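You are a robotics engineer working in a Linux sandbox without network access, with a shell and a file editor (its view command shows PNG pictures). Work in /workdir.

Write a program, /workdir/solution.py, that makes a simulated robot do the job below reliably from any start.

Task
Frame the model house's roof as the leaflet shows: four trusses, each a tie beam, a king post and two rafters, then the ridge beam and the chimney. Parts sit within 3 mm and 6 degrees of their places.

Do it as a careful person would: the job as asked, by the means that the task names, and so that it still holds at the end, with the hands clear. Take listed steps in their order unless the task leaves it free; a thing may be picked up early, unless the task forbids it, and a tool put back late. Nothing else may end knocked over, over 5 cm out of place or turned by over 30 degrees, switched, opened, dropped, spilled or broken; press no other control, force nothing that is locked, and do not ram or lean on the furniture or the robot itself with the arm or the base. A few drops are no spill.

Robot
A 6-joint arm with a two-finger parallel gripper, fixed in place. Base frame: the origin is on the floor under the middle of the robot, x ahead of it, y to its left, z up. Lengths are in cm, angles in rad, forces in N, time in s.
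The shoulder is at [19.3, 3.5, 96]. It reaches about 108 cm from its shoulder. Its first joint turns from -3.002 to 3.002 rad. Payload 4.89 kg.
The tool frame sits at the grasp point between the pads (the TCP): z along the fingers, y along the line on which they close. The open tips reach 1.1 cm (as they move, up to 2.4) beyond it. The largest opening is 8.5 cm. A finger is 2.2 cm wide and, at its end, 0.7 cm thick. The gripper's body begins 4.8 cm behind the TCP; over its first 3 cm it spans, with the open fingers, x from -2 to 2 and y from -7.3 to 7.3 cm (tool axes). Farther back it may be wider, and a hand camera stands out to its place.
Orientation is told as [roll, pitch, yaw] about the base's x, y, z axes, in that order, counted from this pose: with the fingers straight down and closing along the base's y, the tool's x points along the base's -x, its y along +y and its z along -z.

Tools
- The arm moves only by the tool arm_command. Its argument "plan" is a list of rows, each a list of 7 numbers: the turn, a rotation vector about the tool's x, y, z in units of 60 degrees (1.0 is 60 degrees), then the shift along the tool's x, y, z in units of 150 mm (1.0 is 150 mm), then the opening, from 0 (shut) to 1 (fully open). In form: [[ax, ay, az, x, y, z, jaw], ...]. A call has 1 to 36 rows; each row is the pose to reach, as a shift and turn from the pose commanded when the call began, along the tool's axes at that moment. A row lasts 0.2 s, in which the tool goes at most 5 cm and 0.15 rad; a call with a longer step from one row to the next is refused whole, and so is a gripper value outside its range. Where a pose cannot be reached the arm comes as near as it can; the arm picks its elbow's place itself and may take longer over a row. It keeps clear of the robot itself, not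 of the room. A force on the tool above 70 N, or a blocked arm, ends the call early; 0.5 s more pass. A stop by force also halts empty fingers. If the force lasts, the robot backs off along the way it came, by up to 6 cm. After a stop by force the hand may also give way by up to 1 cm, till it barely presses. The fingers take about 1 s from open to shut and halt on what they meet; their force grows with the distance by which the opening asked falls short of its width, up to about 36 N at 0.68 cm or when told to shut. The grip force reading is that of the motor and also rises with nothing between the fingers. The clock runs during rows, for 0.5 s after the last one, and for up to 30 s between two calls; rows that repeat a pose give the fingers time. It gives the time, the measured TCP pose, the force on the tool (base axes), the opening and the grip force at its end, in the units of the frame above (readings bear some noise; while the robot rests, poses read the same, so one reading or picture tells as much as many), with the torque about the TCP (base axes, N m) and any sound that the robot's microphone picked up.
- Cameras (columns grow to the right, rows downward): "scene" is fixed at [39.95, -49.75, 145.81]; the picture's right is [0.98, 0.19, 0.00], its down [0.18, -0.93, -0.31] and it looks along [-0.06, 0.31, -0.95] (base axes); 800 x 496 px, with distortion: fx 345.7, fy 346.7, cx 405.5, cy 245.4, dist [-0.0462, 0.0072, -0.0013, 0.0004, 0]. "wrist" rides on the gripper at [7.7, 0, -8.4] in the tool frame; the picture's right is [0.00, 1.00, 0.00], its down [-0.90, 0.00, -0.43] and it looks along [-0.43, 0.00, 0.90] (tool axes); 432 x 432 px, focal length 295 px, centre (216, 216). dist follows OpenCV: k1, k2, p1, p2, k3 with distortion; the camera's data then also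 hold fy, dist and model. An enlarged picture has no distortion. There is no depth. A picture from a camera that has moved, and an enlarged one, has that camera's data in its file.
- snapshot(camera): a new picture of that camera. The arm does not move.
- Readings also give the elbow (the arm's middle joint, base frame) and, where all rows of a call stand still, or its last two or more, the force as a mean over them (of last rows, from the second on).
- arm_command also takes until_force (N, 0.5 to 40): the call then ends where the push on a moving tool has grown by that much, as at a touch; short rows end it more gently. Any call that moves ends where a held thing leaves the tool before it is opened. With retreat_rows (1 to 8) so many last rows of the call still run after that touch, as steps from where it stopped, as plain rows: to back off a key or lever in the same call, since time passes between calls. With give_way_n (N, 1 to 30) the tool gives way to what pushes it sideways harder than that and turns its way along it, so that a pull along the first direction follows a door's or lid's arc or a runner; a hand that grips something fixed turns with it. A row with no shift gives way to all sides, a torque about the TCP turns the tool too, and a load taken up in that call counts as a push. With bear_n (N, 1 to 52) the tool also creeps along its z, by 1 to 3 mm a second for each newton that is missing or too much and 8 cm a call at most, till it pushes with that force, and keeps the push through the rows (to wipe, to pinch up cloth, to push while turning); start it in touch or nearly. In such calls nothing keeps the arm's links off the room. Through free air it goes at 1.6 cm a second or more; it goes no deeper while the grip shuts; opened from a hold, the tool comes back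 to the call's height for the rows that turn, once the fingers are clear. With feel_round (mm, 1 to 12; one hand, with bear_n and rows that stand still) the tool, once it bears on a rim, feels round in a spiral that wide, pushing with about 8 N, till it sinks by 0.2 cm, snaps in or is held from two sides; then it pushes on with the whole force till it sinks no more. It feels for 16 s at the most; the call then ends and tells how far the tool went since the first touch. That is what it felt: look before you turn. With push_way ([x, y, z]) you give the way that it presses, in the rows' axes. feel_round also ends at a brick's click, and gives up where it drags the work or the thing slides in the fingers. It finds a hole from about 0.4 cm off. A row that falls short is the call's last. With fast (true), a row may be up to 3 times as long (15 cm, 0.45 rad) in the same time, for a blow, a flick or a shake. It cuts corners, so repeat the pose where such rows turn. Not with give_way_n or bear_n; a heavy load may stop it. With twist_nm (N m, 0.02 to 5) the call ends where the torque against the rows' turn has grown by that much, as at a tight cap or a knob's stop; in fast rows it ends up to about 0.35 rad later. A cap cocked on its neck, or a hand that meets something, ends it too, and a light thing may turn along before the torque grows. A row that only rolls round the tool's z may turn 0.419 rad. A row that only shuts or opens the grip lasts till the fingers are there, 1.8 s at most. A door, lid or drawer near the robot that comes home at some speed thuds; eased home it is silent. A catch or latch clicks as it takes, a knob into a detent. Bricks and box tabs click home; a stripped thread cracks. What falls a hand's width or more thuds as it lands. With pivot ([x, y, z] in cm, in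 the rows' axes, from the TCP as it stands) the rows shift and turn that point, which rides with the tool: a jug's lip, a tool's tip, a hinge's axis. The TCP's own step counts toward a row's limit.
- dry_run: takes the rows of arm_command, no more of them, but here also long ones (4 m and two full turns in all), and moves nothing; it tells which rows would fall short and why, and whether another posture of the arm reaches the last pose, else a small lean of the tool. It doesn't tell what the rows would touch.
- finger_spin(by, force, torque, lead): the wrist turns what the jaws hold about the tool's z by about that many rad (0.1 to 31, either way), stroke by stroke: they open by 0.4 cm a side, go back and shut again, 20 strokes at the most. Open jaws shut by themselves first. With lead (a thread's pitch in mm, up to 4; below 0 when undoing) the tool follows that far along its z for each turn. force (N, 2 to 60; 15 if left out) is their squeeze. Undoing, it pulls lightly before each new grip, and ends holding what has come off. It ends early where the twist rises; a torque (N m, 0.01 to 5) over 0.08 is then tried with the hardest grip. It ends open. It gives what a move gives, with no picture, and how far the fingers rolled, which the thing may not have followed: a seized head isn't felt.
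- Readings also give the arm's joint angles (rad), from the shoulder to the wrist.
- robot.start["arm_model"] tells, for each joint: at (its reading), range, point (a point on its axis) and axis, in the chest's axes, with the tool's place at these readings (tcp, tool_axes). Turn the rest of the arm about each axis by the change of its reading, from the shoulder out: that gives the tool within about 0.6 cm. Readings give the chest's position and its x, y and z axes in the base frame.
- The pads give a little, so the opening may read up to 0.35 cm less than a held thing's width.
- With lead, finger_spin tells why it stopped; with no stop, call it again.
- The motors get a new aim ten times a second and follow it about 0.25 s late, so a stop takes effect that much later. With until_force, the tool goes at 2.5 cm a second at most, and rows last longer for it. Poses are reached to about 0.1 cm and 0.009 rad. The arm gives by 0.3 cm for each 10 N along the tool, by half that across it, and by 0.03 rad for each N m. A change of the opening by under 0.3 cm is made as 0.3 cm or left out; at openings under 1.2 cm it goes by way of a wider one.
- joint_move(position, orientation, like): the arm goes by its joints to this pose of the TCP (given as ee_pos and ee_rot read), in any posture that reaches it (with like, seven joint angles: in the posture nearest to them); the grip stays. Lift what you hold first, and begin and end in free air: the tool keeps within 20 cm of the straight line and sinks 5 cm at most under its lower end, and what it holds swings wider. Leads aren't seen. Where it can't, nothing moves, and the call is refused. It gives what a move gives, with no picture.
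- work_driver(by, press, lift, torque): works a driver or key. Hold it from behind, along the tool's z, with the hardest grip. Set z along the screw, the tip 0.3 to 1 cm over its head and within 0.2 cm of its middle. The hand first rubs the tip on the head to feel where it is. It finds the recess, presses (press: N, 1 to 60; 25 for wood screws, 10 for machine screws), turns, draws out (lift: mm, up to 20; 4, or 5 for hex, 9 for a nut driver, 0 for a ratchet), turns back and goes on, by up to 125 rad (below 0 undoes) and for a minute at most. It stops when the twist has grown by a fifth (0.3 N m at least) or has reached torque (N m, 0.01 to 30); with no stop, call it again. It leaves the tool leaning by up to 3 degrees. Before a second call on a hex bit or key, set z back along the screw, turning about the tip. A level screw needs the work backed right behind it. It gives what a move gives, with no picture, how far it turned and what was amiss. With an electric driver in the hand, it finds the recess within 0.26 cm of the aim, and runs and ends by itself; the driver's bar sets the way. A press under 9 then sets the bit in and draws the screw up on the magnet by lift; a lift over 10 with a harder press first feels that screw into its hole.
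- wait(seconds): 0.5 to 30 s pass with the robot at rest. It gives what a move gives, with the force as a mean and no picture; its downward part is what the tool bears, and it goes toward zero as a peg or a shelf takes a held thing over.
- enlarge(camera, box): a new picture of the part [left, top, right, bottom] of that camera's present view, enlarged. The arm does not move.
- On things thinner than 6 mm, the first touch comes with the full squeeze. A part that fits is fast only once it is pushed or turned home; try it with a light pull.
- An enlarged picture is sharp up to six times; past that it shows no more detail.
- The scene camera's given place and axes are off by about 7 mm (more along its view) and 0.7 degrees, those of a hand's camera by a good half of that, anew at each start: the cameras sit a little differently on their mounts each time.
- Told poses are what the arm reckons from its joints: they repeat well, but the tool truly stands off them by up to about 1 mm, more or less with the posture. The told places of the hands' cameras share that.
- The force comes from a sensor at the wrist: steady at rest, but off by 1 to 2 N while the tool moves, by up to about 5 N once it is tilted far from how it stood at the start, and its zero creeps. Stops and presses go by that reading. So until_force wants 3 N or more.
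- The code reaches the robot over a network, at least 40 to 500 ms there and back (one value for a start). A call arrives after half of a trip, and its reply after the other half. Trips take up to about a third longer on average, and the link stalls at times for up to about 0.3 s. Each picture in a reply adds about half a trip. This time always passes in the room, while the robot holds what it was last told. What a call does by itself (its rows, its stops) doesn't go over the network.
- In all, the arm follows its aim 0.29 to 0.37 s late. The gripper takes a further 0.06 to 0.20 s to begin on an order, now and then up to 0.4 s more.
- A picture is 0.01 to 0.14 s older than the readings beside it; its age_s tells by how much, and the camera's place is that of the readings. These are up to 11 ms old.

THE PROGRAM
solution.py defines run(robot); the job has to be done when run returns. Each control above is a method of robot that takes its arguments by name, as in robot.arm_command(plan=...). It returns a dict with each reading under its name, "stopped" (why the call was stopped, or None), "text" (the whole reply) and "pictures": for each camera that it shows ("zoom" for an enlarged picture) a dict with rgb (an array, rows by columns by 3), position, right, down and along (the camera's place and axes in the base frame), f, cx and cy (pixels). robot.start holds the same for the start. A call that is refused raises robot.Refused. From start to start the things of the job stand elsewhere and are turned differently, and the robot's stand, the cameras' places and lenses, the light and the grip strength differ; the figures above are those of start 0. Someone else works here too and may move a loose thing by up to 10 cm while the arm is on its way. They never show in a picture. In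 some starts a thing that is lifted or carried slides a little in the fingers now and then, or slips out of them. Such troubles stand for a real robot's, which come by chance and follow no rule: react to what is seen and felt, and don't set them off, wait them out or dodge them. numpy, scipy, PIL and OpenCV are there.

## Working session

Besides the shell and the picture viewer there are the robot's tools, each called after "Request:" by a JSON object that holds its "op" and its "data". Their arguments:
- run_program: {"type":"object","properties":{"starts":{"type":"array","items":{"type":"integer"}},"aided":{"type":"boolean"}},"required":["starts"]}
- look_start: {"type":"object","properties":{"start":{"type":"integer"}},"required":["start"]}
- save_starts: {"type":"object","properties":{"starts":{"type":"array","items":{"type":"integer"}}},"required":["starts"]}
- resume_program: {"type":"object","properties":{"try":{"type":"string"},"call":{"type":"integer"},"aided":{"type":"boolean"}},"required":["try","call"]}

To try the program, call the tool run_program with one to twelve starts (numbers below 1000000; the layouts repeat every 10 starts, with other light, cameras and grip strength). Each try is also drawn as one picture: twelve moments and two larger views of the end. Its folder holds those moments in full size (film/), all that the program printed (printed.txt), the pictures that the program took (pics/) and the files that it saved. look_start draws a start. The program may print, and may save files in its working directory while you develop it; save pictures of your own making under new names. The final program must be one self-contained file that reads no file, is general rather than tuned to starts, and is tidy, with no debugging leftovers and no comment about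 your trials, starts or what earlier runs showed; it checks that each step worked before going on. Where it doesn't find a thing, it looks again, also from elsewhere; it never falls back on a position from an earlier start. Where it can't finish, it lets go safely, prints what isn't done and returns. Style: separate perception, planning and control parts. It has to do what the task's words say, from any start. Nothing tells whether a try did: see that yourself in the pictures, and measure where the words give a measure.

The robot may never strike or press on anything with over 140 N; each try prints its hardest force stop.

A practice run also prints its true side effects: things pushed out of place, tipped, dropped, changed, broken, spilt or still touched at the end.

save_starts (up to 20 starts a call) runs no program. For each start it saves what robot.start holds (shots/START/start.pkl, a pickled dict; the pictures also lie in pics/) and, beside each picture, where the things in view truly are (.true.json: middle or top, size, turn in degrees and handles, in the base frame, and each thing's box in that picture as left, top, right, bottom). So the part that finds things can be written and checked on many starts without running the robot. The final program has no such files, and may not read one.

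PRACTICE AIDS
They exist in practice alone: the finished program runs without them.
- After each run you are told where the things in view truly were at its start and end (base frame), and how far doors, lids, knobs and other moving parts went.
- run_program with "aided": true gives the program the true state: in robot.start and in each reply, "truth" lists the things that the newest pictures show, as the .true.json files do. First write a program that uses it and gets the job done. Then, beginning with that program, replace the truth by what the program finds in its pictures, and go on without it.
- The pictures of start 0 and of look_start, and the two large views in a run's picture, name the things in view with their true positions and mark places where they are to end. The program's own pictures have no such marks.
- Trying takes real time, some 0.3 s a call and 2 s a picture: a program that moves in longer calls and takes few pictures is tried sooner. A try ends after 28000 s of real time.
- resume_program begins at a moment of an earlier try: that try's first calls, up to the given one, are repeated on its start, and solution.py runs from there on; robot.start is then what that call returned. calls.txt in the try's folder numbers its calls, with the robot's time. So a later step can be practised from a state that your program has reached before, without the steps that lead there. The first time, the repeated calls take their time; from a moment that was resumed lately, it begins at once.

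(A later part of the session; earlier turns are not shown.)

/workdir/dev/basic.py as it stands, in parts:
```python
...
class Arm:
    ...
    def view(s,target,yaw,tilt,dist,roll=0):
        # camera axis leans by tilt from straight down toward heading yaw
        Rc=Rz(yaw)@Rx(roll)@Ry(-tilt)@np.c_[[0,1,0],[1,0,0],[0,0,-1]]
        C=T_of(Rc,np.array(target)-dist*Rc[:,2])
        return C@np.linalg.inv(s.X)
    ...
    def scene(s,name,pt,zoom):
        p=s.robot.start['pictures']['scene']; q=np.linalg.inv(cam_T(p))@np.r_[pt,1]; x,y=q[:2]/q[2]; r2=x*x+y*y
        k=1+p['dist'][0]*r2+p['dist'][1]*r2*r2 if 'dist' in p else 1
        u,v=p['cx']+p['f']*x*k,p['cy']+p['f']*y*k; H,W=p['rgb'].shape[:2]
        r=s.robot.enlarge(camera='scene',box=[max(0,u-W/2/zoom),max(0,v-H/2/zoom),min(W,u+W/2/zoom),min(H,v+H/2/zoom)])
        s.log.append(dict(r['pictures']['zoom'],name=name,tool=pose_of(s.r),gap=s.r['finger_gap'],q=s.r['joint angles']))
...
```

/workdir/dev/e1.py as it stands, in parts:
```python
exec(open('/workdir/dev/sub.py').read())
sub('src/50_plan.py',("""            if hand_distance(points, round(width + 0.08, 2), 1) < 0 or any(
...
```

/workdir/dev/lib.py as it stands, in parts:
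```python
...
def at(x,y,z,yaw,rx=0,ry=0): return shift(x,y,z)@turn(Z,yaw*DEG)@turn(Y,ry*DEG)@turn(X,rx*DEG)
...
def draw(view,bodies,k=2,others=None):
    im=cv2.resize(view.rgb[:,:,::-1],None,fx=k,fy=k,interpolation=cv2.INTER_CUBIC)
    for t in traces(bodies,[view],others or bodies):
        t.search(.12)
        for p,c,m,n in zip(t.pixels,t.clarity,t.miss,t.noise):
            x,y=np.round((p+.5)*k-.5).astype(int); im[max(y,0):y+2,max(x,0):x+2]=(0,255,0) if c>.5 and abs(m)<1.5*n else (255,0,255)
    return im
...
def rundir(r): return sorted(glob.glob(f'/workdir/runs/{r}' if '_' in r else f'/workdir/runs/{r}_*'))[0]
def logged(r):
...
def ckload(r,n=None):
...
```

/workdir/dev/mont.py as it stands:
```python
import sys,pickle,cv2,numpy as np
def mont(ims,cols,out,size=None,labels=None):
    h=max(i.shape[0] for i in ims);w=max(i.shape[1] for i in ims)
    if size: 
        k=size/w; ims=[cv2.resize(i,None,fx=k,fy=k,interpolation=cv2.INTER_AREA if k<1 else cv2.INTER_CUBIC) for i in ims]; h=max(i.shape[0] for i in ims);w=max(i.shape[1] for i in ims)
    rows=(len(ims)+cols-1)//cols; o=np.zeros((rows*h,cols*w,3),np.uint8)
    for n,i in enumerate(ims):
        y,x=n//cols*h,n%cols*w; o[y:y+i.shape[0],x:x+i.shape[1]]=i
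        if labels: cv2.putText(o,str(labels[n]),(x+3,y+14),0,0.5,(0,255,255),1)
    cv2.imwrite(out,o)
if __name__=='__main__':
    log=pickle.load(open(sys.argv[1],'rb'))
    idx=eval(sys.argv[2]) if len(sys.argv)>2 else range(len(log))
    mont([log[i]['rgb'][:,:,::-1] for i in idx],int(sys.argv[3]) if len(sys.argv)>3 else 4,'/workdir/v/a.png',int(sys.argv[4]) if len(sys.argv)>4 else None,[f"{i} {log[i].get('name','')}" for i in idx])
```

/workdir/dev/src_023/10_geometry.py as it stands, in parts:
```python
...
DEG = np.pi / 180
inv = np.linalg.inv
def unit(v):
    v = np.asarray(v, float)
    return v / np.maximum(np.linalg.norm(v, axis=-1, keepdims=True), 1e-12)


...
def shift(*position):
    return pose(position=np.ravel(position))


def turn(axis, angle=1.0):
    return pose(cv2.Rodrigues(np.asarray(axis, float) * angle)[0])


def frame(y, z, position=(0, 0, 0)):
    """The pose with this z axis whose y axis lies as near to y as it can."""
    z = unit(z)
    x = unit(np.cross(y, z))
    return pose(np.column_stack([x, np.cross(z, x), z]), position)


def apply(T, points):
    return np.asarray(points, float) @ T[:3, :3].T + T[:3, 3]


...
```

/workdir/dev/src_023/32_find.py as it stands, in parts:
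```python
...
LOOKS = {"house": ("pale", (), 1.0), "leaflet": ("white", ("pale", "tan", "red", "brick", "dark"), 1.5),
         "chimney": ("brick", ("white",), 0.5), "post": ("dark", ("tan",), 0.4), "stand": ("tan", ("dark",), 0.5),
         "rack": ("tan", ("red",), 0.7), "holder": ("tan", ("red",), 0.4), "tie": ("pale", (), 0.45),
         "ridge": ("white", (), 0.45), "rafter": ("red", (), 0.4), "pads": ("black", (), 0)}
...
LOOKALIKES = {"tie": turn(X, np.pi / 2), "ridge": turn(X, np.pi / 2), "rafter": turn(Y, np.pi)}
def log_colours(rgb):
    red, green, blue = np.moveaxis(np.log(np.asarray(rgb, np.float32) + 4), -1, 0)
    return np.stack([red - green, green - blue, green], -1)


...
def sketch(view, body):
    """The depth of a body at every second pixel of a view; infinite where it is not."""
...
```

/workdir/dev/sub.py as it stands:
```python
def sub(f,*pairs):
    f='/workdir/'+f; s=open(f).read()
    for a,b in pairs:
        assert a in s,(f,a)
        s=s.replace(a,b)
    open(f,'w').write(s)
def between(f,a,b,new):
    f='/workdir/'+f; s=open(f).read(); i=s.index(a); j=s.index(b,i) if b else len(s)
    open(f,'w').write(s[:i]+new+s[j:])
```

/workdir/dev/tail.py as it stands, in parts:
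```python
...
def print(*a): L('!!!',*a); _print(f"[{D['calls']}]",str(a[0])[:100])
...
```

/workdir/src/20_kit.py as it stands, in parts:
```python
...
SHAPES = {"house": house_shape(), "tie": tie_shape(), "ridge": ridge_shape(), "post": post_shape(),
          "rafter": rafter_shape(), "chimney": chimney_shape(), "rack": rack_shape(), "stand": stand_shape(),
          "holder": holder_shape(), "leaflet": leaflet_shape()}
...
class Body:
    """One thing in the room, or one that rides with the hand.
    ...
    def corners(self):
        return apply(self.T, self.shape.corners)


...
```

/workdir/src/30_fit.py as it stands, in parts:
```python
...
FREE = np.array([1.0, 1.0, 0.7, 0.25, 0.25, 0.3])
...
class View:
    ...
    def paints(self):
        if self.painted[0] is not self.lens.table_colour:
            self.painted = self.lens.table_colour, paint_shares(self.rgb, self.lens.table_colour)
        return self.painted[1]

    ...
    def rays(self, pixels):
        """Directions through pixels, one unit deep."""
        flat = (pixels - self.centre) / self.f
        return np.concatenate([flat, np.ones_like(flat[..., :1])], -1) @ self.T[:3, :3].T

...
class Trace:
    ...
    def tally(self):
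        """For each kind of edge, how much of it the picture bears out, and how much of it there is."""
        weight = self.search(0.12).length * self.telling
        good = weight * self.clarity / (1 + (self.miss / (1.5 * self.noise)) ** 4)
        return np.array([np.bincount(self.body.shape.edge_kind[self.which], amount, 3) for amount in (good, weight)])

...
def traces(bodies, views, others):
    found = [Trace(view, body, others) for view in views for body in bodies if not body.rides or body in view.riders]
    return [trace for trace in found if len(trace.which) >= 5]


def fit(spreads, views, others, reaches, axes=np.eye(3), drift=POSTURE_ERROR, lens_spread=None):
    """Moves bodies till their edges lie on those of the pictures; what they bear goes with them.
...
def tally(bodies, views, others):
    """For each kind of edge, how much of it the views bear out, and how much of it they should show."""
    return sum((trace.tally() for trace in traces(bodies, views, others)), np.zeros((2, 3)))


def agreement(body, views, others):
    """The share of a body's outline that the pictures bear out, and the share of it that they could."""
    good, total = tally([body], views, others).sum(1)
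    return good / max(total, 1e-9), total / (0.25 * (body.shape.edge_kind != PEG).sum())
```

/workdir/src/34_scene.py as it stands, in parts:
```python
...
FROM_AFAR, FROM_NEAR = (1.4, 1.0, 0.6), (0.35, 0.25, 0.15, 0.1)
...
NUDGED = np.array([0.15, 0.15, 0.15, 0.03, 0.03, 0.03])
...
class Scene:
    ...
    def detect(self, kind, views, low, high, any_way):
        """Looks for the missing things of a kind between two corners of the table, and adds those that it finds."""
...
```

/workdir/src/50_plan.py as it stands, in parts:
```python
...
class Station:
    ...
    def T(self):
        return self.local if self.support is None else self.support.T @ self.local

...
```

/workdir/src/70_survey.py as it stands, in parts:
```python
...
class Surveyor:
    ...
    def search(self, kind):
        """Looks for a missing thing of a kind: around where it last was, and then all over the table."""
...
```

View /workdir/v/a.png

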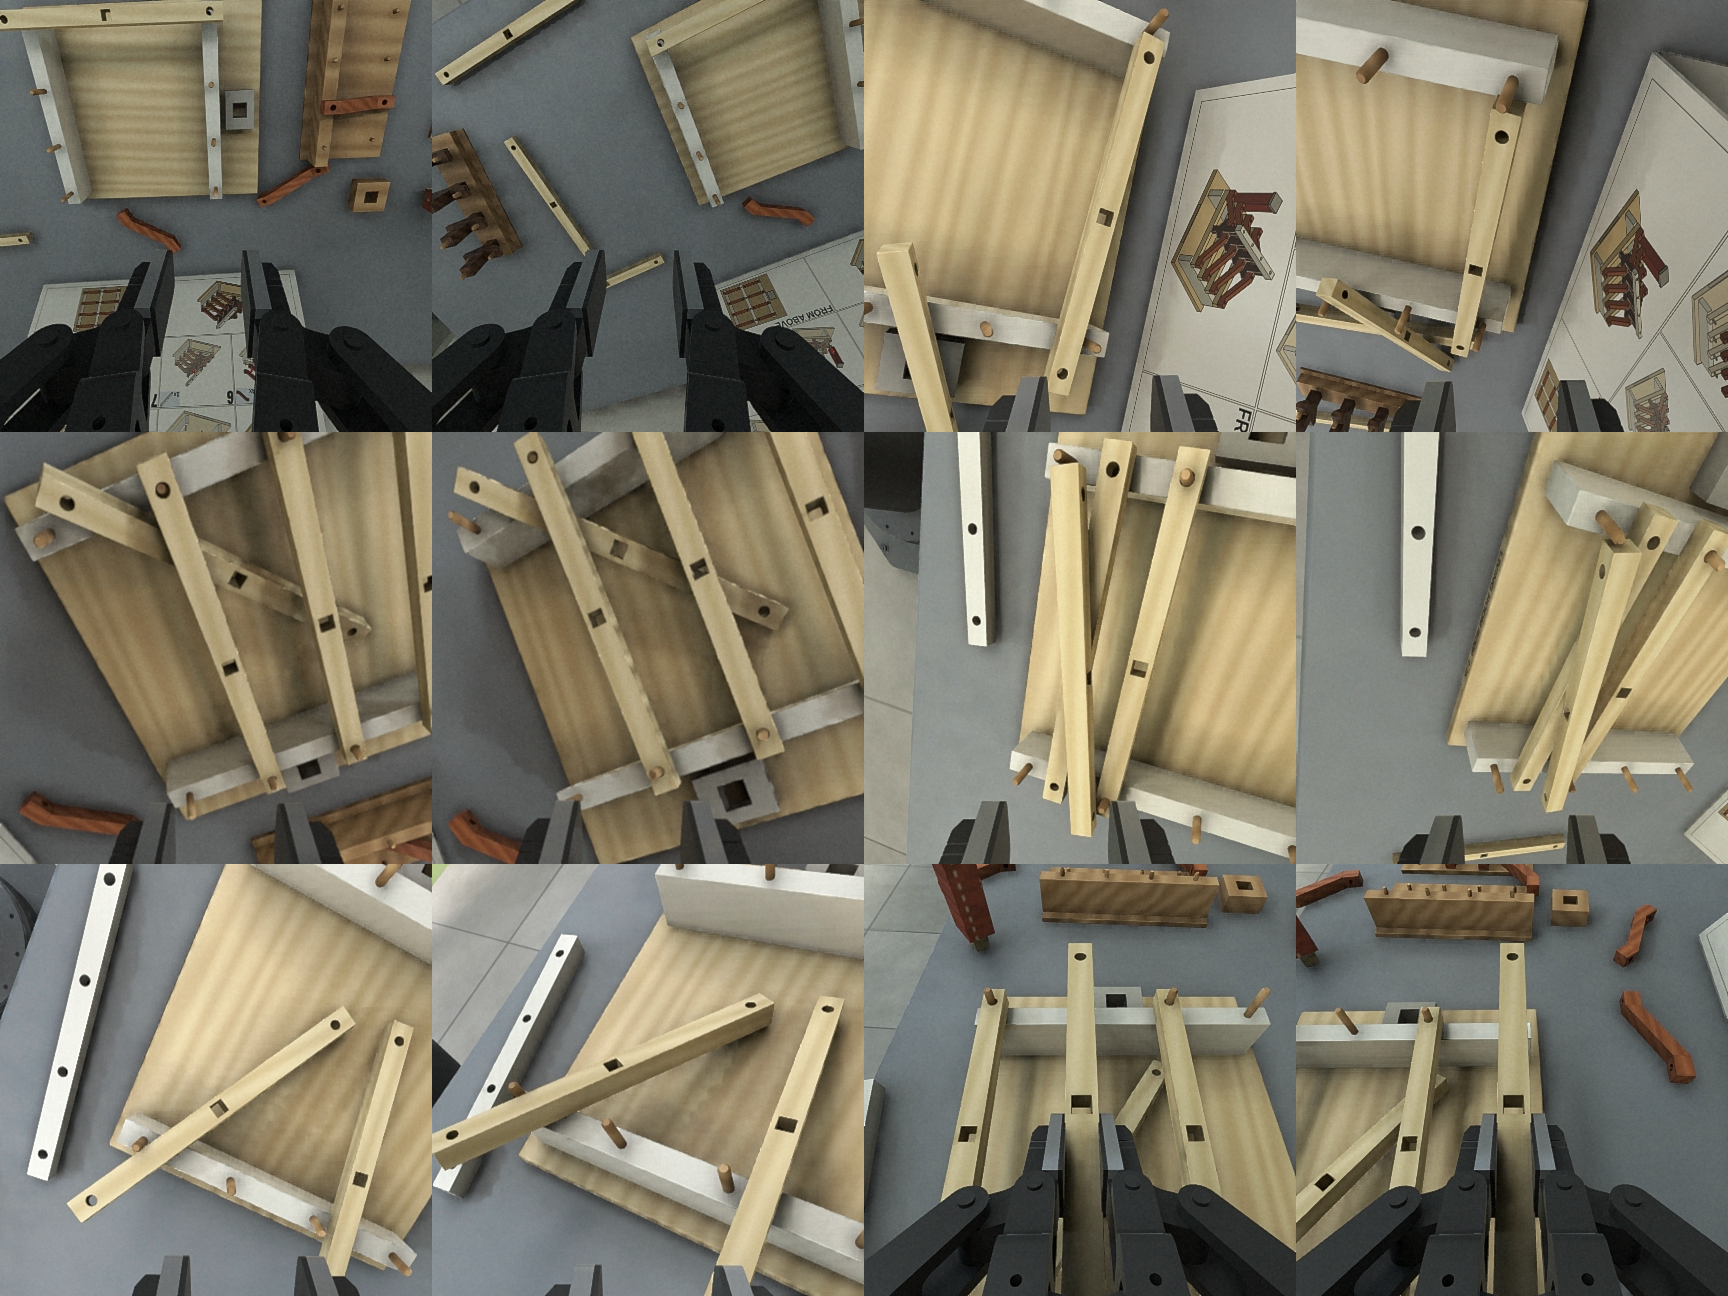

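```bash
cd /workdir && cat > /tmp/c1.py <<'EOF'
exec(open('/workdir/dev/lib.py').read())
print(cv2.__version__,hasattr(cv2,'createLineSegmentDetector'))
ims=[]
for s in (50,51,52,53,54,56,57,59):
    d,V=logged(f'024_start{s}'); A=[];Bs=[]
    for i in range(25,min(len(d['log']),140),3):
        v,B,R=V(i)
        if not B: continue
        col=log_colours(cv2.GaussianBlur(v.rgb,(0,0),1.5)[::2,::2])-d['colour']
        dep=[(b,sketch(v,b)) for b in B+v.riders]; dep=[(b,x) for b,x in dep if x is not None]
        near=np.min([x for _,x in dep],axis=0)
        for b,x in dep:
            m=cv2.erode(((x==near)&np.isfinite(x)).astype(np.uint8),np.ones((3,3)))>0
            if b.kind=='tie': A.append(col[m])
            if b.kind=='house':
                yy,xx=np.nonzero(m); P=v.T[:3,3]+v.rays(2.*np.c_[xx,yy])*x[m][:,None]; z=apply(inv(b.T),P)[:,2]
                Bs.append(col[m][np.abs(z-1.2)<.1])
    A,Bs=np.vstack(A),np.vstack(Bs)
    q=lambda a:(np.median(a,0).round(3),(1.48*np.median(np.abs(a-np.median(a,0)),0)).round(3))
    print(s,'tie',*q(A),'base',*q(Bs))
for s,i in ((51,33),(54,68),(56,122),(57,65),(57,66),(50,39)):
    d,V=logged(f'024_start{s}'); v=V(i)[0]; col=log_colours(cv2.GaussianBlur(v.rgb,(0,0),1.5))-d['colour']
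    ims.append(np.clip((col[...,0]-.35*col[...,1])*1500+80,0,255).astype(np.uint8))
cv2.imwrite('v/a.png',np.vstack([np.hstack(ims[:3]),np.hstack(ims[3:])]))
EOF
export OMP_NUM_THREADS=1 OPENBLAS_NUM_THREADS=1; python3 /tmp/c1.py
```

```text
4.12.0 True
50 tie [0.121 0.274 0.191] [0.015 0.031 0.288] base [0.146 0.3   0.148] [0.016 0.026 0.176]
51 tie [ 0.123  0.28  -0.104] [0.046 0.064 0.555] base [0.137 0.275 0.246] [0.014 0.028 0.195]
52 tie [0.123 0.26  0.326] [0.012 0.028 0.177] base [0.148 0.284 0.213] [0.017 0.027 0.123]
53 tie [0.117 0.277 0.297] [0.013 0.029 0.161] base [0.151 0.301 0.136] [0.02  0.026 0.177]
54 tie [0.12  0.265 0.418] [0.011 0.026 0.126] base [0.152 0.298 0.16 ] [0.028 0.032 0.235]
56 tie [0.11  0.255 0.22 ] [0.012 0.031 0.131] base [0.135 0.286 0.138] [0.016 0.034 0.171]
57 tie [0.124 0.265 0.232] [0.015 0.031 0.243] base [0.146 0.276 0.135] [0.017 0.033 0.201]
59 tie [0.12  0.291 0.241] [0.013 0.031 0.243] base [0.142 0.309 0.104] [0.019 0.034 0.235]
```

View /workdir/v/a.png

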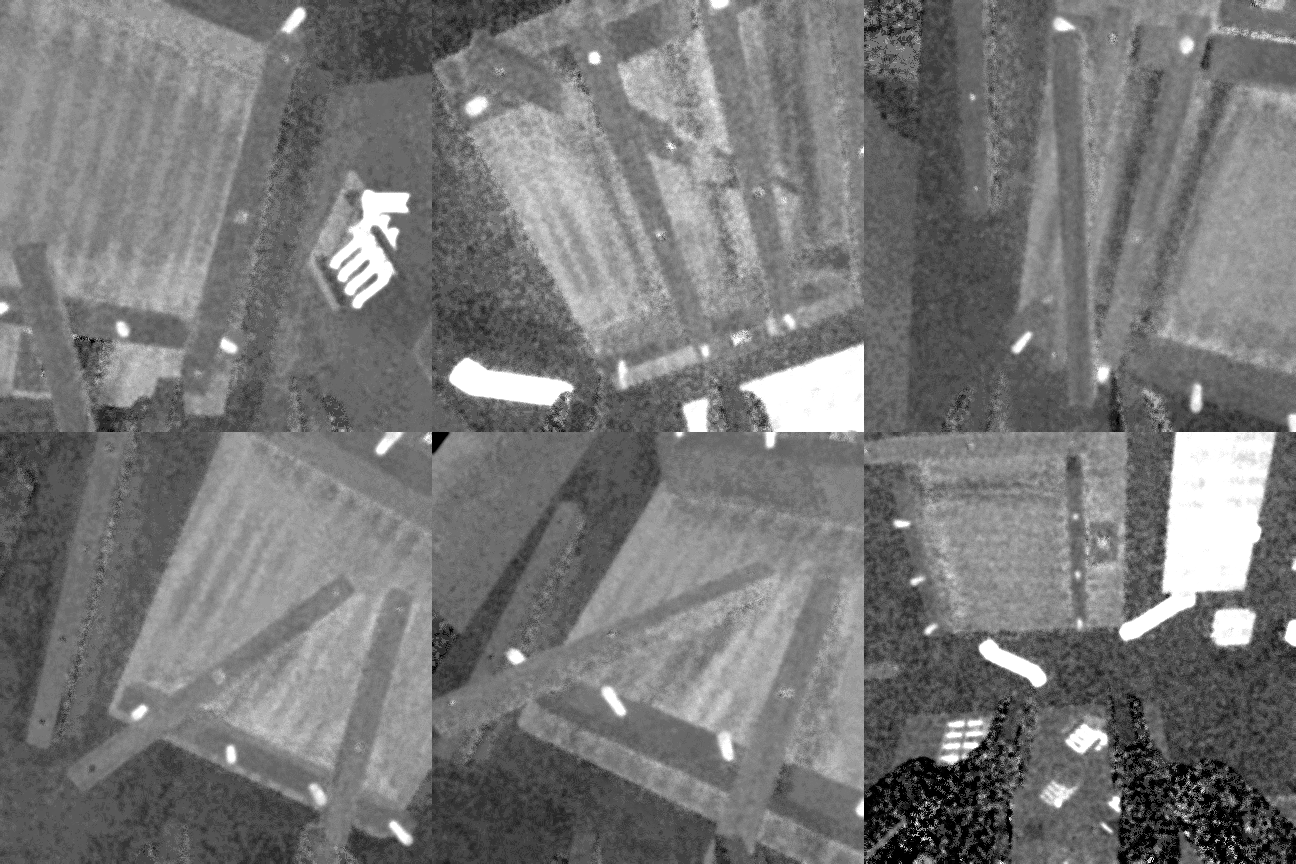

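```bash
cd /workdir && cat > src/33_beams.py <<'EOF'


# ======================================================================================================
# Perception: finding a beam by its straight edges, where it lies on things of its own colour
# ======================================================================================================

def straight_edges(view, known):
    """The long straight edges in a picture that no known thing accounts for, each as the rays through its ends."""
    grey = np.clip(170 * np.log((view.tones[..., 0] + 20) / 62), 0, 255).astype(np.uint8)
    found = cv2.createLineSegmentDetector().detect(grey)[0]
    ends = np.zeros((0, 2, 2)) if found is None else found.reshape(-1, 2, 2).astype(float)
    ends = ends[np.linalg.norm(ends[:, 1] - ends[:, 0], axis=1) > 0.07 * view.f]
    drawn = np.vstack([np.zeros((1, 2))] + [trace.search(0.1).pixels for trace in traces(known, [view], known)])
    samples = ends[:, :1] + np.linspace(0, 1, 9)[:, None] * (ends[:, 1:] - ends[:, :1])
    return unit(view.rays(ends[(cKDTree(drawn).query(samples)[0] < 0.008 * view.f).mean(1) < 0.75]))


def lines_in_space(views, known, low, high, length):
    """Lines in free space on which straight edges of several views agree, the best first.

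    Each is a pose with its x axis along the line, and how far the edges reach along that.
    """
    eyes, edges = [view.T[:3, 3] + view.offset for view in views], [straight_edges(view, known) for view in views]
    normals, found = [unit(np.cross(rays[:, 0], rays[:, 1])) for rays in edges], [np.zeros((0, 2, 3))]
    for a, b in itertools.combinations(range(len(views)), 2):
        i, j = np.nonzero(np.abs(normals[a] @ normals[b].T) < 0.99)
        depth = (normals[b][j] @ (eyes[b] - eyes[a]))[:, None] / ((edges[a][i] * normals[b][j, None]).sum(2) + 1e-12)
        ends = eyes[a] + depth[..., None] * edges[a][i]
        found.append(ends[((ends > low) & (ends < high)).all((1, 2)) & (np.linalg.norm(ends[:, 1] - ends[:, 0], axis=1) < length)])
    ends = np.vstack(found)
    middles, along, marks = ends.mean(1), unit(ends[:, 1] - ends[:, 0]), np.arange(-length, length, 0.5)
    seen = np.zeros((len(ends), len(marks)))
    for eye, rays in zip(eyes, edges):
        normal, covered = np.cross(middles - eye, along), np.zeros(seen.shape, bool)
        i, j = np.nonzero((np.abs(np.einsum("ik,jek->ije", normal, rays)) < 0.14).all(2))
        across = np.cross(rays[j], normal[i, None])
        places = (across * (eye - middles[i, None])).sum(2) / ((across * along[i, None]).sum(2) + 1e-12)
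        np.logical_or.at(covered, i, (marks > places.min(1)[:, None]) & (marks < places.max(1)[:, None]))
        seen += covered
    support = np.maximum(seen - 1, 0).sum(1)
    while len(support) and support.max() > 12:
        best = support.argmax()
        T, reach = frame(Z, along[best], middles[best]) @ turn(Y, -np.pi / 2), marks[seen[best] > 1][[0, -1]]
        support[np.linalg.norm(apply(inv(T), ends)[..., 1:], axis=2).max(1) < 0.6] = 0
        points = apply(T, np.outer(np.linspace(*reach, 9), X))
        if np.median(np.min([body.shape.depth(apply(inv(body.T), points)) for body in known], axis=0)) > 0.3:
            yield T, reach


def beams(views, kind, known, low, high):
    """For each of the likeliest lines, the pose of a beam that has it for an edge and fits the pictures best."""
    half = SHAPES[kind].corners.max(0)

    def best(poses):
        bodies = [Body(kind, T) for T in poses]
        body = max(bodies, key=lambda body: tally([body], views, known).sum(1) @ (1, -0.4))
        fit({body: NUDGED}, views, known, FROM_NEAR[1:], drift=0)
        return body.T

    for T, (first, last) in itertools.islice(lines_in_space(views, known, low, high, 2 * half[0]), 6):
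        T = best(T @ shift((first + last) / 2, 0, 0) @ turn(X, roll) @ shift(0, half[1], half[2]) for roll in np.arange(0, 360, 15) * DEG)
        play = abs(half[0] - (last - first) / 2) + 1
        yield best(T @ shift(x, 0, 0) @ twin for x in np.arange(-play, play, 0.3) for twin in (np.eye(4), LOOKALIKES[kind]))
EOF
cat > dev/t6.py <<'EOF'
# beam finder on the views that followed each drop
exec(open('/workdir/dev/lib.py').read())
import re
ims=[];lab=[]
for s in sys.argv[2:]:
    d,V=logged(s); L=open(rundir(s)+'/log.txt').read()
    for c in map(int,re.findall(r'\[(\d+) t=\d+\] DROP',L)):
        idx=[i for i,p in enumerate(d['log']) if c<int(p['name'].split()[0])<=c+16 and 'tour' in p['name']][:int(sys.argv[1])]
        if len(idx)<3: continue
        b=ckload(s,c+1); known=b.scene.bodies; views=[V(i)[0] for i in idx]; h=b.scene.house.middle
        t=time.time(); out=[]
        for T in beams(views,'tie',known,(*(h[:2]-26),b.scene.table+1),(*(h[:2]+26),b.scene.table+20)):
            body=Body('tie',T); fit({body:FREE},views,known,FROM_NEAR,drift=0)
            out.append((round(float(agreement(body,views,known)[0]),2),body))
        print(s[-2:],c,len(views),[(a,*apply(inv(b.scene.house.T),x.middle).round(0).astype(int).tolist()) for a,x in out],'%.1fs'%(time.time()-t),flush=True)
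        best=[max(out,key=lambda o:o[0])[1]] if out else []
        ims.append(draw(views[0],best,1,known+best)); lab.append(f"{s[-2:]} {c}")
mont(ims,4,f'/workdir/v/a{sys.argv[2][-2:]}.png',None,lab)
EOF
export OMP_NUM_THREADS=1 OPENBLAS_NUM_THREADS=1; (python3 dev/t6.py 3 024_start5{0,1,2,3,4} > /tmp/o1 2>&1 & python3 dev/t6.py 3 024_start5{6,7,9} > /tmp/o2 2>&1; wait); cat /tmp/o1 /tmp/o2
```

```text
50 49 3 [(0.81, 0, -9, 8), (0.81, 0, -9, 8), (0.81, 0, -9, 8), (0.22, 2, -8, 8), (0.18, -3, -14, 13), (0.25, -3, -10, 6)] 2.0s
50 107 3 [(0.62, 14, -12, 1), (0.75, 0, -9, 8), (0.26, 0, -9, 7), (0.33, 15, -13, 3), (0.8, 14, -12, 1), (0.44, 15, -19, 14)] 2.3s
50 120 3 [(0.94, 5, -7, 7), (0.47, 6, -6, 6), (0.94, 5, -7, 7), (0.28, 6, -7, 4), (0.94, 5, -7, 7), (0.34, 6, -7, 9)] 1.9s
51 49 3 [(0.13, -9, -8, 15), (0.69, -4, -3, 25), (0.15, -17, 15, 15), (0.8, -20, 2, 1), (0.8, -20, 2, 1), (0.38, -19, -12, 7)] 3.6s
51 65 3 [(0.5, -10, -16, 2), (0.2, -1, -6, 26), (0.35, -4, -12, 19), (0.27, -11, -14, 9), (0.1, -10, -17, -2), (0.28, -10, -14, 6)] 3.7s
51 83 3 [(0.34, 0, -13, 21), (0.52, 8, -12, 26), (0.65, -18, -17, 1), (0.59, -18, -17, 0), (0.38, 7, -13, 23), (0.33, 1, -12, 19)] 4.6s
52 77 3 [(0.2, -7, 0, 1), (0.4, 8, -15, 26), (0.89, 0, -3, 6), (0.21, 6, -12, 22), (0.89, 0, -3, 6), (0.29, -3, -4, 7)] 3.5s
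52 135 3 [(0.16, 9, -10, 26), (0.32, 0, -8, 26), (0.37, 0, -7, 23), (0.79, 15, -9, 22), (0.6, 16, -7, 20), (0.33, 19, -12, 3)] 4.0s
53 57 3 [(0.81, 0, -9, 8), (0.81, 0, -9, 8), (0.27, 5, 2, 7), (0.35, 0, -8, 6), (0.1, 11, 2, 0), (0.31, 11, -4, 3)] 1.8s
54 78 3 [(0.92, 14, 2, 4), (0.92, 14, 2, 4), (0.64, 14, 2, 4), (0.23, 12, 2, 4), (0.25, 12, 1, 7), (0.35, 13, 1, 6)] 2.3s
54 97 3 [(0.91, 4, 1, 4), (0.91, 4, 1, 4), (0.22, 4, 6, -3), (0.2, 3, 4, -3), (0.21, 3, 4, -4), (0.24, -6, 0, -5)] 1.8s
54 173 3 [(1.0, -12, 3, 16), (0.81, -13, 3, 14), (0.92, 0, 3, 7), (0.43, 5, 1, 10), (0.29, 1, 1, 24), (0.8, -15, 2, 3)] 2.7s
56 57 3 [(0.86, 16, -5, 1), (0.86, 16, -5, 1), (0.25, 21, -4, 10), (0.23, 13, -20, 7), (0.3, 12, -21, 4), (0.36, 15, -4, 4)] 2.2s
56 70 3 [(0.84, 0, -7, 6), (0.41, 0, -7, 2), (0.84, 0, -7, 6), (0.31, 0, -7, 4), (0.4, 14, -24, 2), (0.84, 0, -7, 6)] 1.9s
56 300 3 [(0.18, -11, -16, 20), (0.77, 1, -6, 7), (0.46, 4, -4, 6), (0.44, 1, -7, 6), (0.77, 1, -6, 7), (0.38, 1, -5, 4)] 2.6s
57 61 3 [(0.87, 6, 4, 5), (0.57, 0, 5, 1), (0.39, 8, 2, 8), (0.87, 6, 4, 5), (0.87, 6, 4, 5), (0.34, -1, 5, 2)] 2.8s
57 129 3 [(0.92, 16, -3, 5), (0.92, 16, -3, 5), (0.88, 6, 4, 5), (0.38, 8, 4, 8), (0.88, 6, 4, 5), (0.5, 6, 4, 7)] 1.9s
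57 146 3 [(0.88, 6, -6, 5), (0.88, 6, -6, 5), (0.88, 6, -6, 5), (0.89, 6, 4, 5), (0.89, 6, 4, 5), (0.22, 0, -14, 11)] 2.1s
57 233 3 [(0.74, 5, 1, 2), (0.74, 5, 1, 2), (0.82, -1, 9, 2), (0.31, 5, 1, 4), (0.71, 0, 9, 2), (0.43, 12, 2, 5)] 1.8s
59 73 3 [(0.89, 2, -2, 4), (0.89, 2, -2, 4), (0.81, 2, -2, 4), (0.55, 2, -2, 4), (0.36, 0, -2, 5), (0.89, 2, -2, 4)] 2.2s
59 128 3 [(0.87, 19, -2, 3), (0.22, 9, 3, 4), (0.23, 9, 3, 3), (0.2, 12, 5, 1), (0.88, 19, -2, 3), (0.18, 15, 1, 2)] 2.0s
59 146 3 [(0.46, 2, -2, 5), (0.5, 1, -2, 2), (0.87, 2, -2, 4), (0.82, 18, 0, 4), (0.34, 18, 0, 2), (0.82, 18, 0, 4)] 2.2s
```

```bash
cd /workdir && cat > /tmp/e8.py <<'EOF'
exec(open('/workdir/dev/sub.py').read())
between('src/33_beams.py','def straight_edges','def lines_in_space','''def straight_edges(view, paint, known):
    """The long straight edges along a paint that no known thing accounts for, each as the rays through its ends."""
    grey = np.clip(170 * np.log((view.tones[..., 0] + 20) / 62), 0, 255).astype(np.uint8)
    found = cv2.createLineSegmentDetector().detect(grey)[0]
    ends = np.zeros((0, 2, 2)) if found is None else found.reshape(-1, 2, 2).astype(float)
    samples = ends[:, :1] + np.linspace(0, 1, 9)[:, None] * (ends[:, 1:] - ends[:, :1])
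    drawn = np.vstack([np.zeros((1, 2))] + [trace.search(0.1).pixels for trace in traces(known, [view], known)])
    u, v = np.clip(samples / 2, 0, view.size // 2 - 1).astype(int).T
    painted = cv2.dilate(view.paints[paint], np.ones((3, 3)))[v, u].mean(0) > 0.5
    unknown = (cKDTree(drawn).query(samples)[0] < 0.008 * view.f).mean(1) < 0.75
    return unit(view.rays(ends[painted & unknown & (np.linalg.norm(ends[:, 1] - ends[:, 0], axis=1) > 0.07 * view.f)]))


''')
sub('src/33_beams.py',('def lines_in_space(views, known, low, high, length):','def lines_in_space(views, kind, known, low, high):'),
('''    eyes, edges = [view.T[:3, 3] + view.offset for view in views], [straight_edges(view, known) for view in views]
''','''    eyes, length = [view.T[:3, 3] + view.offset for view in views], np.ptp(SHAPES[kind].corners[:, 0])
    edges = [straight_edges(view, LOOKS[kind][0], known) for view in views]
'''),('lines_in_space(views, known, low, high, 2 * half[0]), 6)','lines_in_space(views, kind, known, low, high), 8)'))
sub('dev/t6.py',('b.scene.table+20','b.scene.table+17'),("out.append((round(float(agreement(body,views,known)[0]),2),body))","a,z=agreement(body,views,known); out.append((round(float((a-.5)*z/len(views)),2),body,round(float(a),2)))"),
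("[(a,*apply(inv(b.scene.house.T),x.middle).round(0).astype(int).tolist()) for a,x in out]","sorted({(a,m,*apply(inv(b.scene.house.T),x.middle).round(0).astype(int).tolist()) for a,x,m in out})[::-1][:4]"))
EOF
python3 /tmp/e8.py
export OMP_NUM_THREADS=1 OPENBLAS_NUM_THREADS=1; (python3 dev/t6.py 3 024_start5{0,1,2,3,4} > /tmp/o1 2>&1 & python3 dev/t6.py 3 024_start5{6,7,9} > /tmp/o2 2>&1; wait); cat /tmp/o1 /tmp/o2
```

```text
50 49 3 [(0.5, 0.81, 0, -9, 8), (-0.06, 0.38, -8, -3, 4), (-0.21, 0.34, 0, -8, 7), (-0.24, 0.31, -2, -10, 10)] 2.9s
50 107 3 [(0.41, 0.8, 14, -12, 1), (0.35, 0.75, 0, -9, 8), (0.15, 0.62, 14, -12, 1), (-0.18, 0.33, 15, -13, 3)] 3.2s
50 120 3 [(0.74, 0.94, 5, -7, 7), (-0.04, 0.47, 6, -6, 6), (-0.06, 0.36, 7, -4, 1), (-0.09, 0.43, 0, -7, 5)] 2.7s
51 49 3 [(0.48, 0.8, -20, 2, 1), (-0.03, 0.36, -12, -13, 9), (-0.07, 0.45, -19, 2, 3), (-0.12, 0.27, -1, -1, 12)] 3.1s
51 65 3 [(0.51, 0.87, -15, -1, 4), (0.04, 0.53, -16, -1, 4), (-0.0, 0.5, -16, -13, 11), (-0.02, 0.44, -20, -22, 2)] 3.1s
51 83 3 [(0.63, 0.88, -2, -8, 6), (0.62, 0.88, -2, -8, 6), (0.17, 0.63, -2, -8, 6), (-0.06, 0.45, -2, -8, 5)] 3.2s
52 77 3 [(0.66, 0.89, 0, -3, 6), (0.09, 0.62, -1, -1, 1), (-0.14, 0.3, -3, -3, 7), (-0.15, 0.35, 0, -1, 4)] 3.2s
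52 135 3 [(0.47, 0.81, 14, -9, 4), (-0.02, 0.47, 0, -2, 4), (-0.11, 0.34, 9, -3, 5), (-0.12, 0.4, 15, -9, 2)] 3.5s
53 57 3 [(0.51, 0.81, 0, -9, 8), (-0.03, 0.36, -11, -7, 2), (-0.04, 0.32, -11, -6, 3), (-0.07, 0.28, 10, -7, 1)] 3.2s
54 78 3 [(0.62, 0.92, 14, 2, 4), (0.21, 0.64, 14, 2, 4), (-0.03, 0.39, 3, 7, 15), (-0.2, 0.35, 13, 1, 6)] 3.7s
54 97 3 [(0.72, 0.91, 4, 1, 4), (-0.06, 0.21, 3, 4, -4), (-0.07, 0.24, -6, 0, -5), (-0.08, 0.44, 4, -2, 7)] 3.6s
54 173 3 [(0.73, 0.92, 0, 3, 7), (0.39, 0.72, 4, 1, 4), (0.01, 1.0, -12, 3, 16), (0.01, 0.61, 10, -5, -3)] 3.2s
56 57 3 [(0.66, 0.86, 16, -5, 1), (-0.14, 0.39, 12, 0, 6), (-0.24, 0.36, 15, -4, 4), (-0.26, 0.34, 15, -3, 3)] 1.8s
56 70 3 [(0.61, 0.84, 0, -7, 6), (-0.1, 0.41, 0, -7, 2), (-0.16, 0.4, 0, -6, 7), (-0.2, 0.35, 0, -8, 5)] 3.0s
56 300 3 [(0.38, 0.77, 1, -6, 7), (-0.04, 0.46, 4, -4, 6), (-0.06, 0.44, 1, -7, 6), (-0.11, 0.38, 1, -5, 4)] 3.0s
57 61 3 [(0.49, 0.87, 6, 4, 5), (0.05, 0.57, 0, 5, 1), (0.02, 0.53, 1, 5, 2), (-0.13, 0.39, 8, 2, 8)] 3.7s
57 129 3 [(0.68, 0.92, 16, -3, 5), (0.66, 0.88, 6, 4, 5), (-0.01, 0.5, 6, 4, 7), (-0.12, 0.32, 8, 4, 8)] 2.5s
57 146 3 [(0.62, 0.88, 6, -6, 5), (0.51, 0.89, 6, 4, 5), (0.02, 0.51, 6, -6, 5), (0.01, 0.52, 0, 4, 2)] 3.0s
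57 233 3 [(0.36, 0.82, -1, 9, 2), (0.29, 0.74, 5, 1, 2), (0.26, 0.84, 7, -9, 6), (0.25, 0.71, 0, 9, 2)] 2.8s
59 73 3 [(0.66, 0.89, 2, -2, 4), (0.4, 0.81, 2, -2, 4), (0.09, 0.55, 2, -2, 4), (-0.17, 0.31, 5, -9, 8)] 3.2s
59 128 3 [(0.67, 0.88, 19, -2, 3), (0.64, 0.87, 19, -2, 3), (-0.12, 0.26, 9, 3, 7), (-0.15, 0.22, 9, 3, 4)] 2.7s
59 146 3 [(0.62, 0.87, 2, -2, 4), (0.3, 0.82, 18, 0, 4), (0.0, 0.5, 1, -2, 2), (-0.07, 0.46, 2, -2, 5)] 3.2s
```

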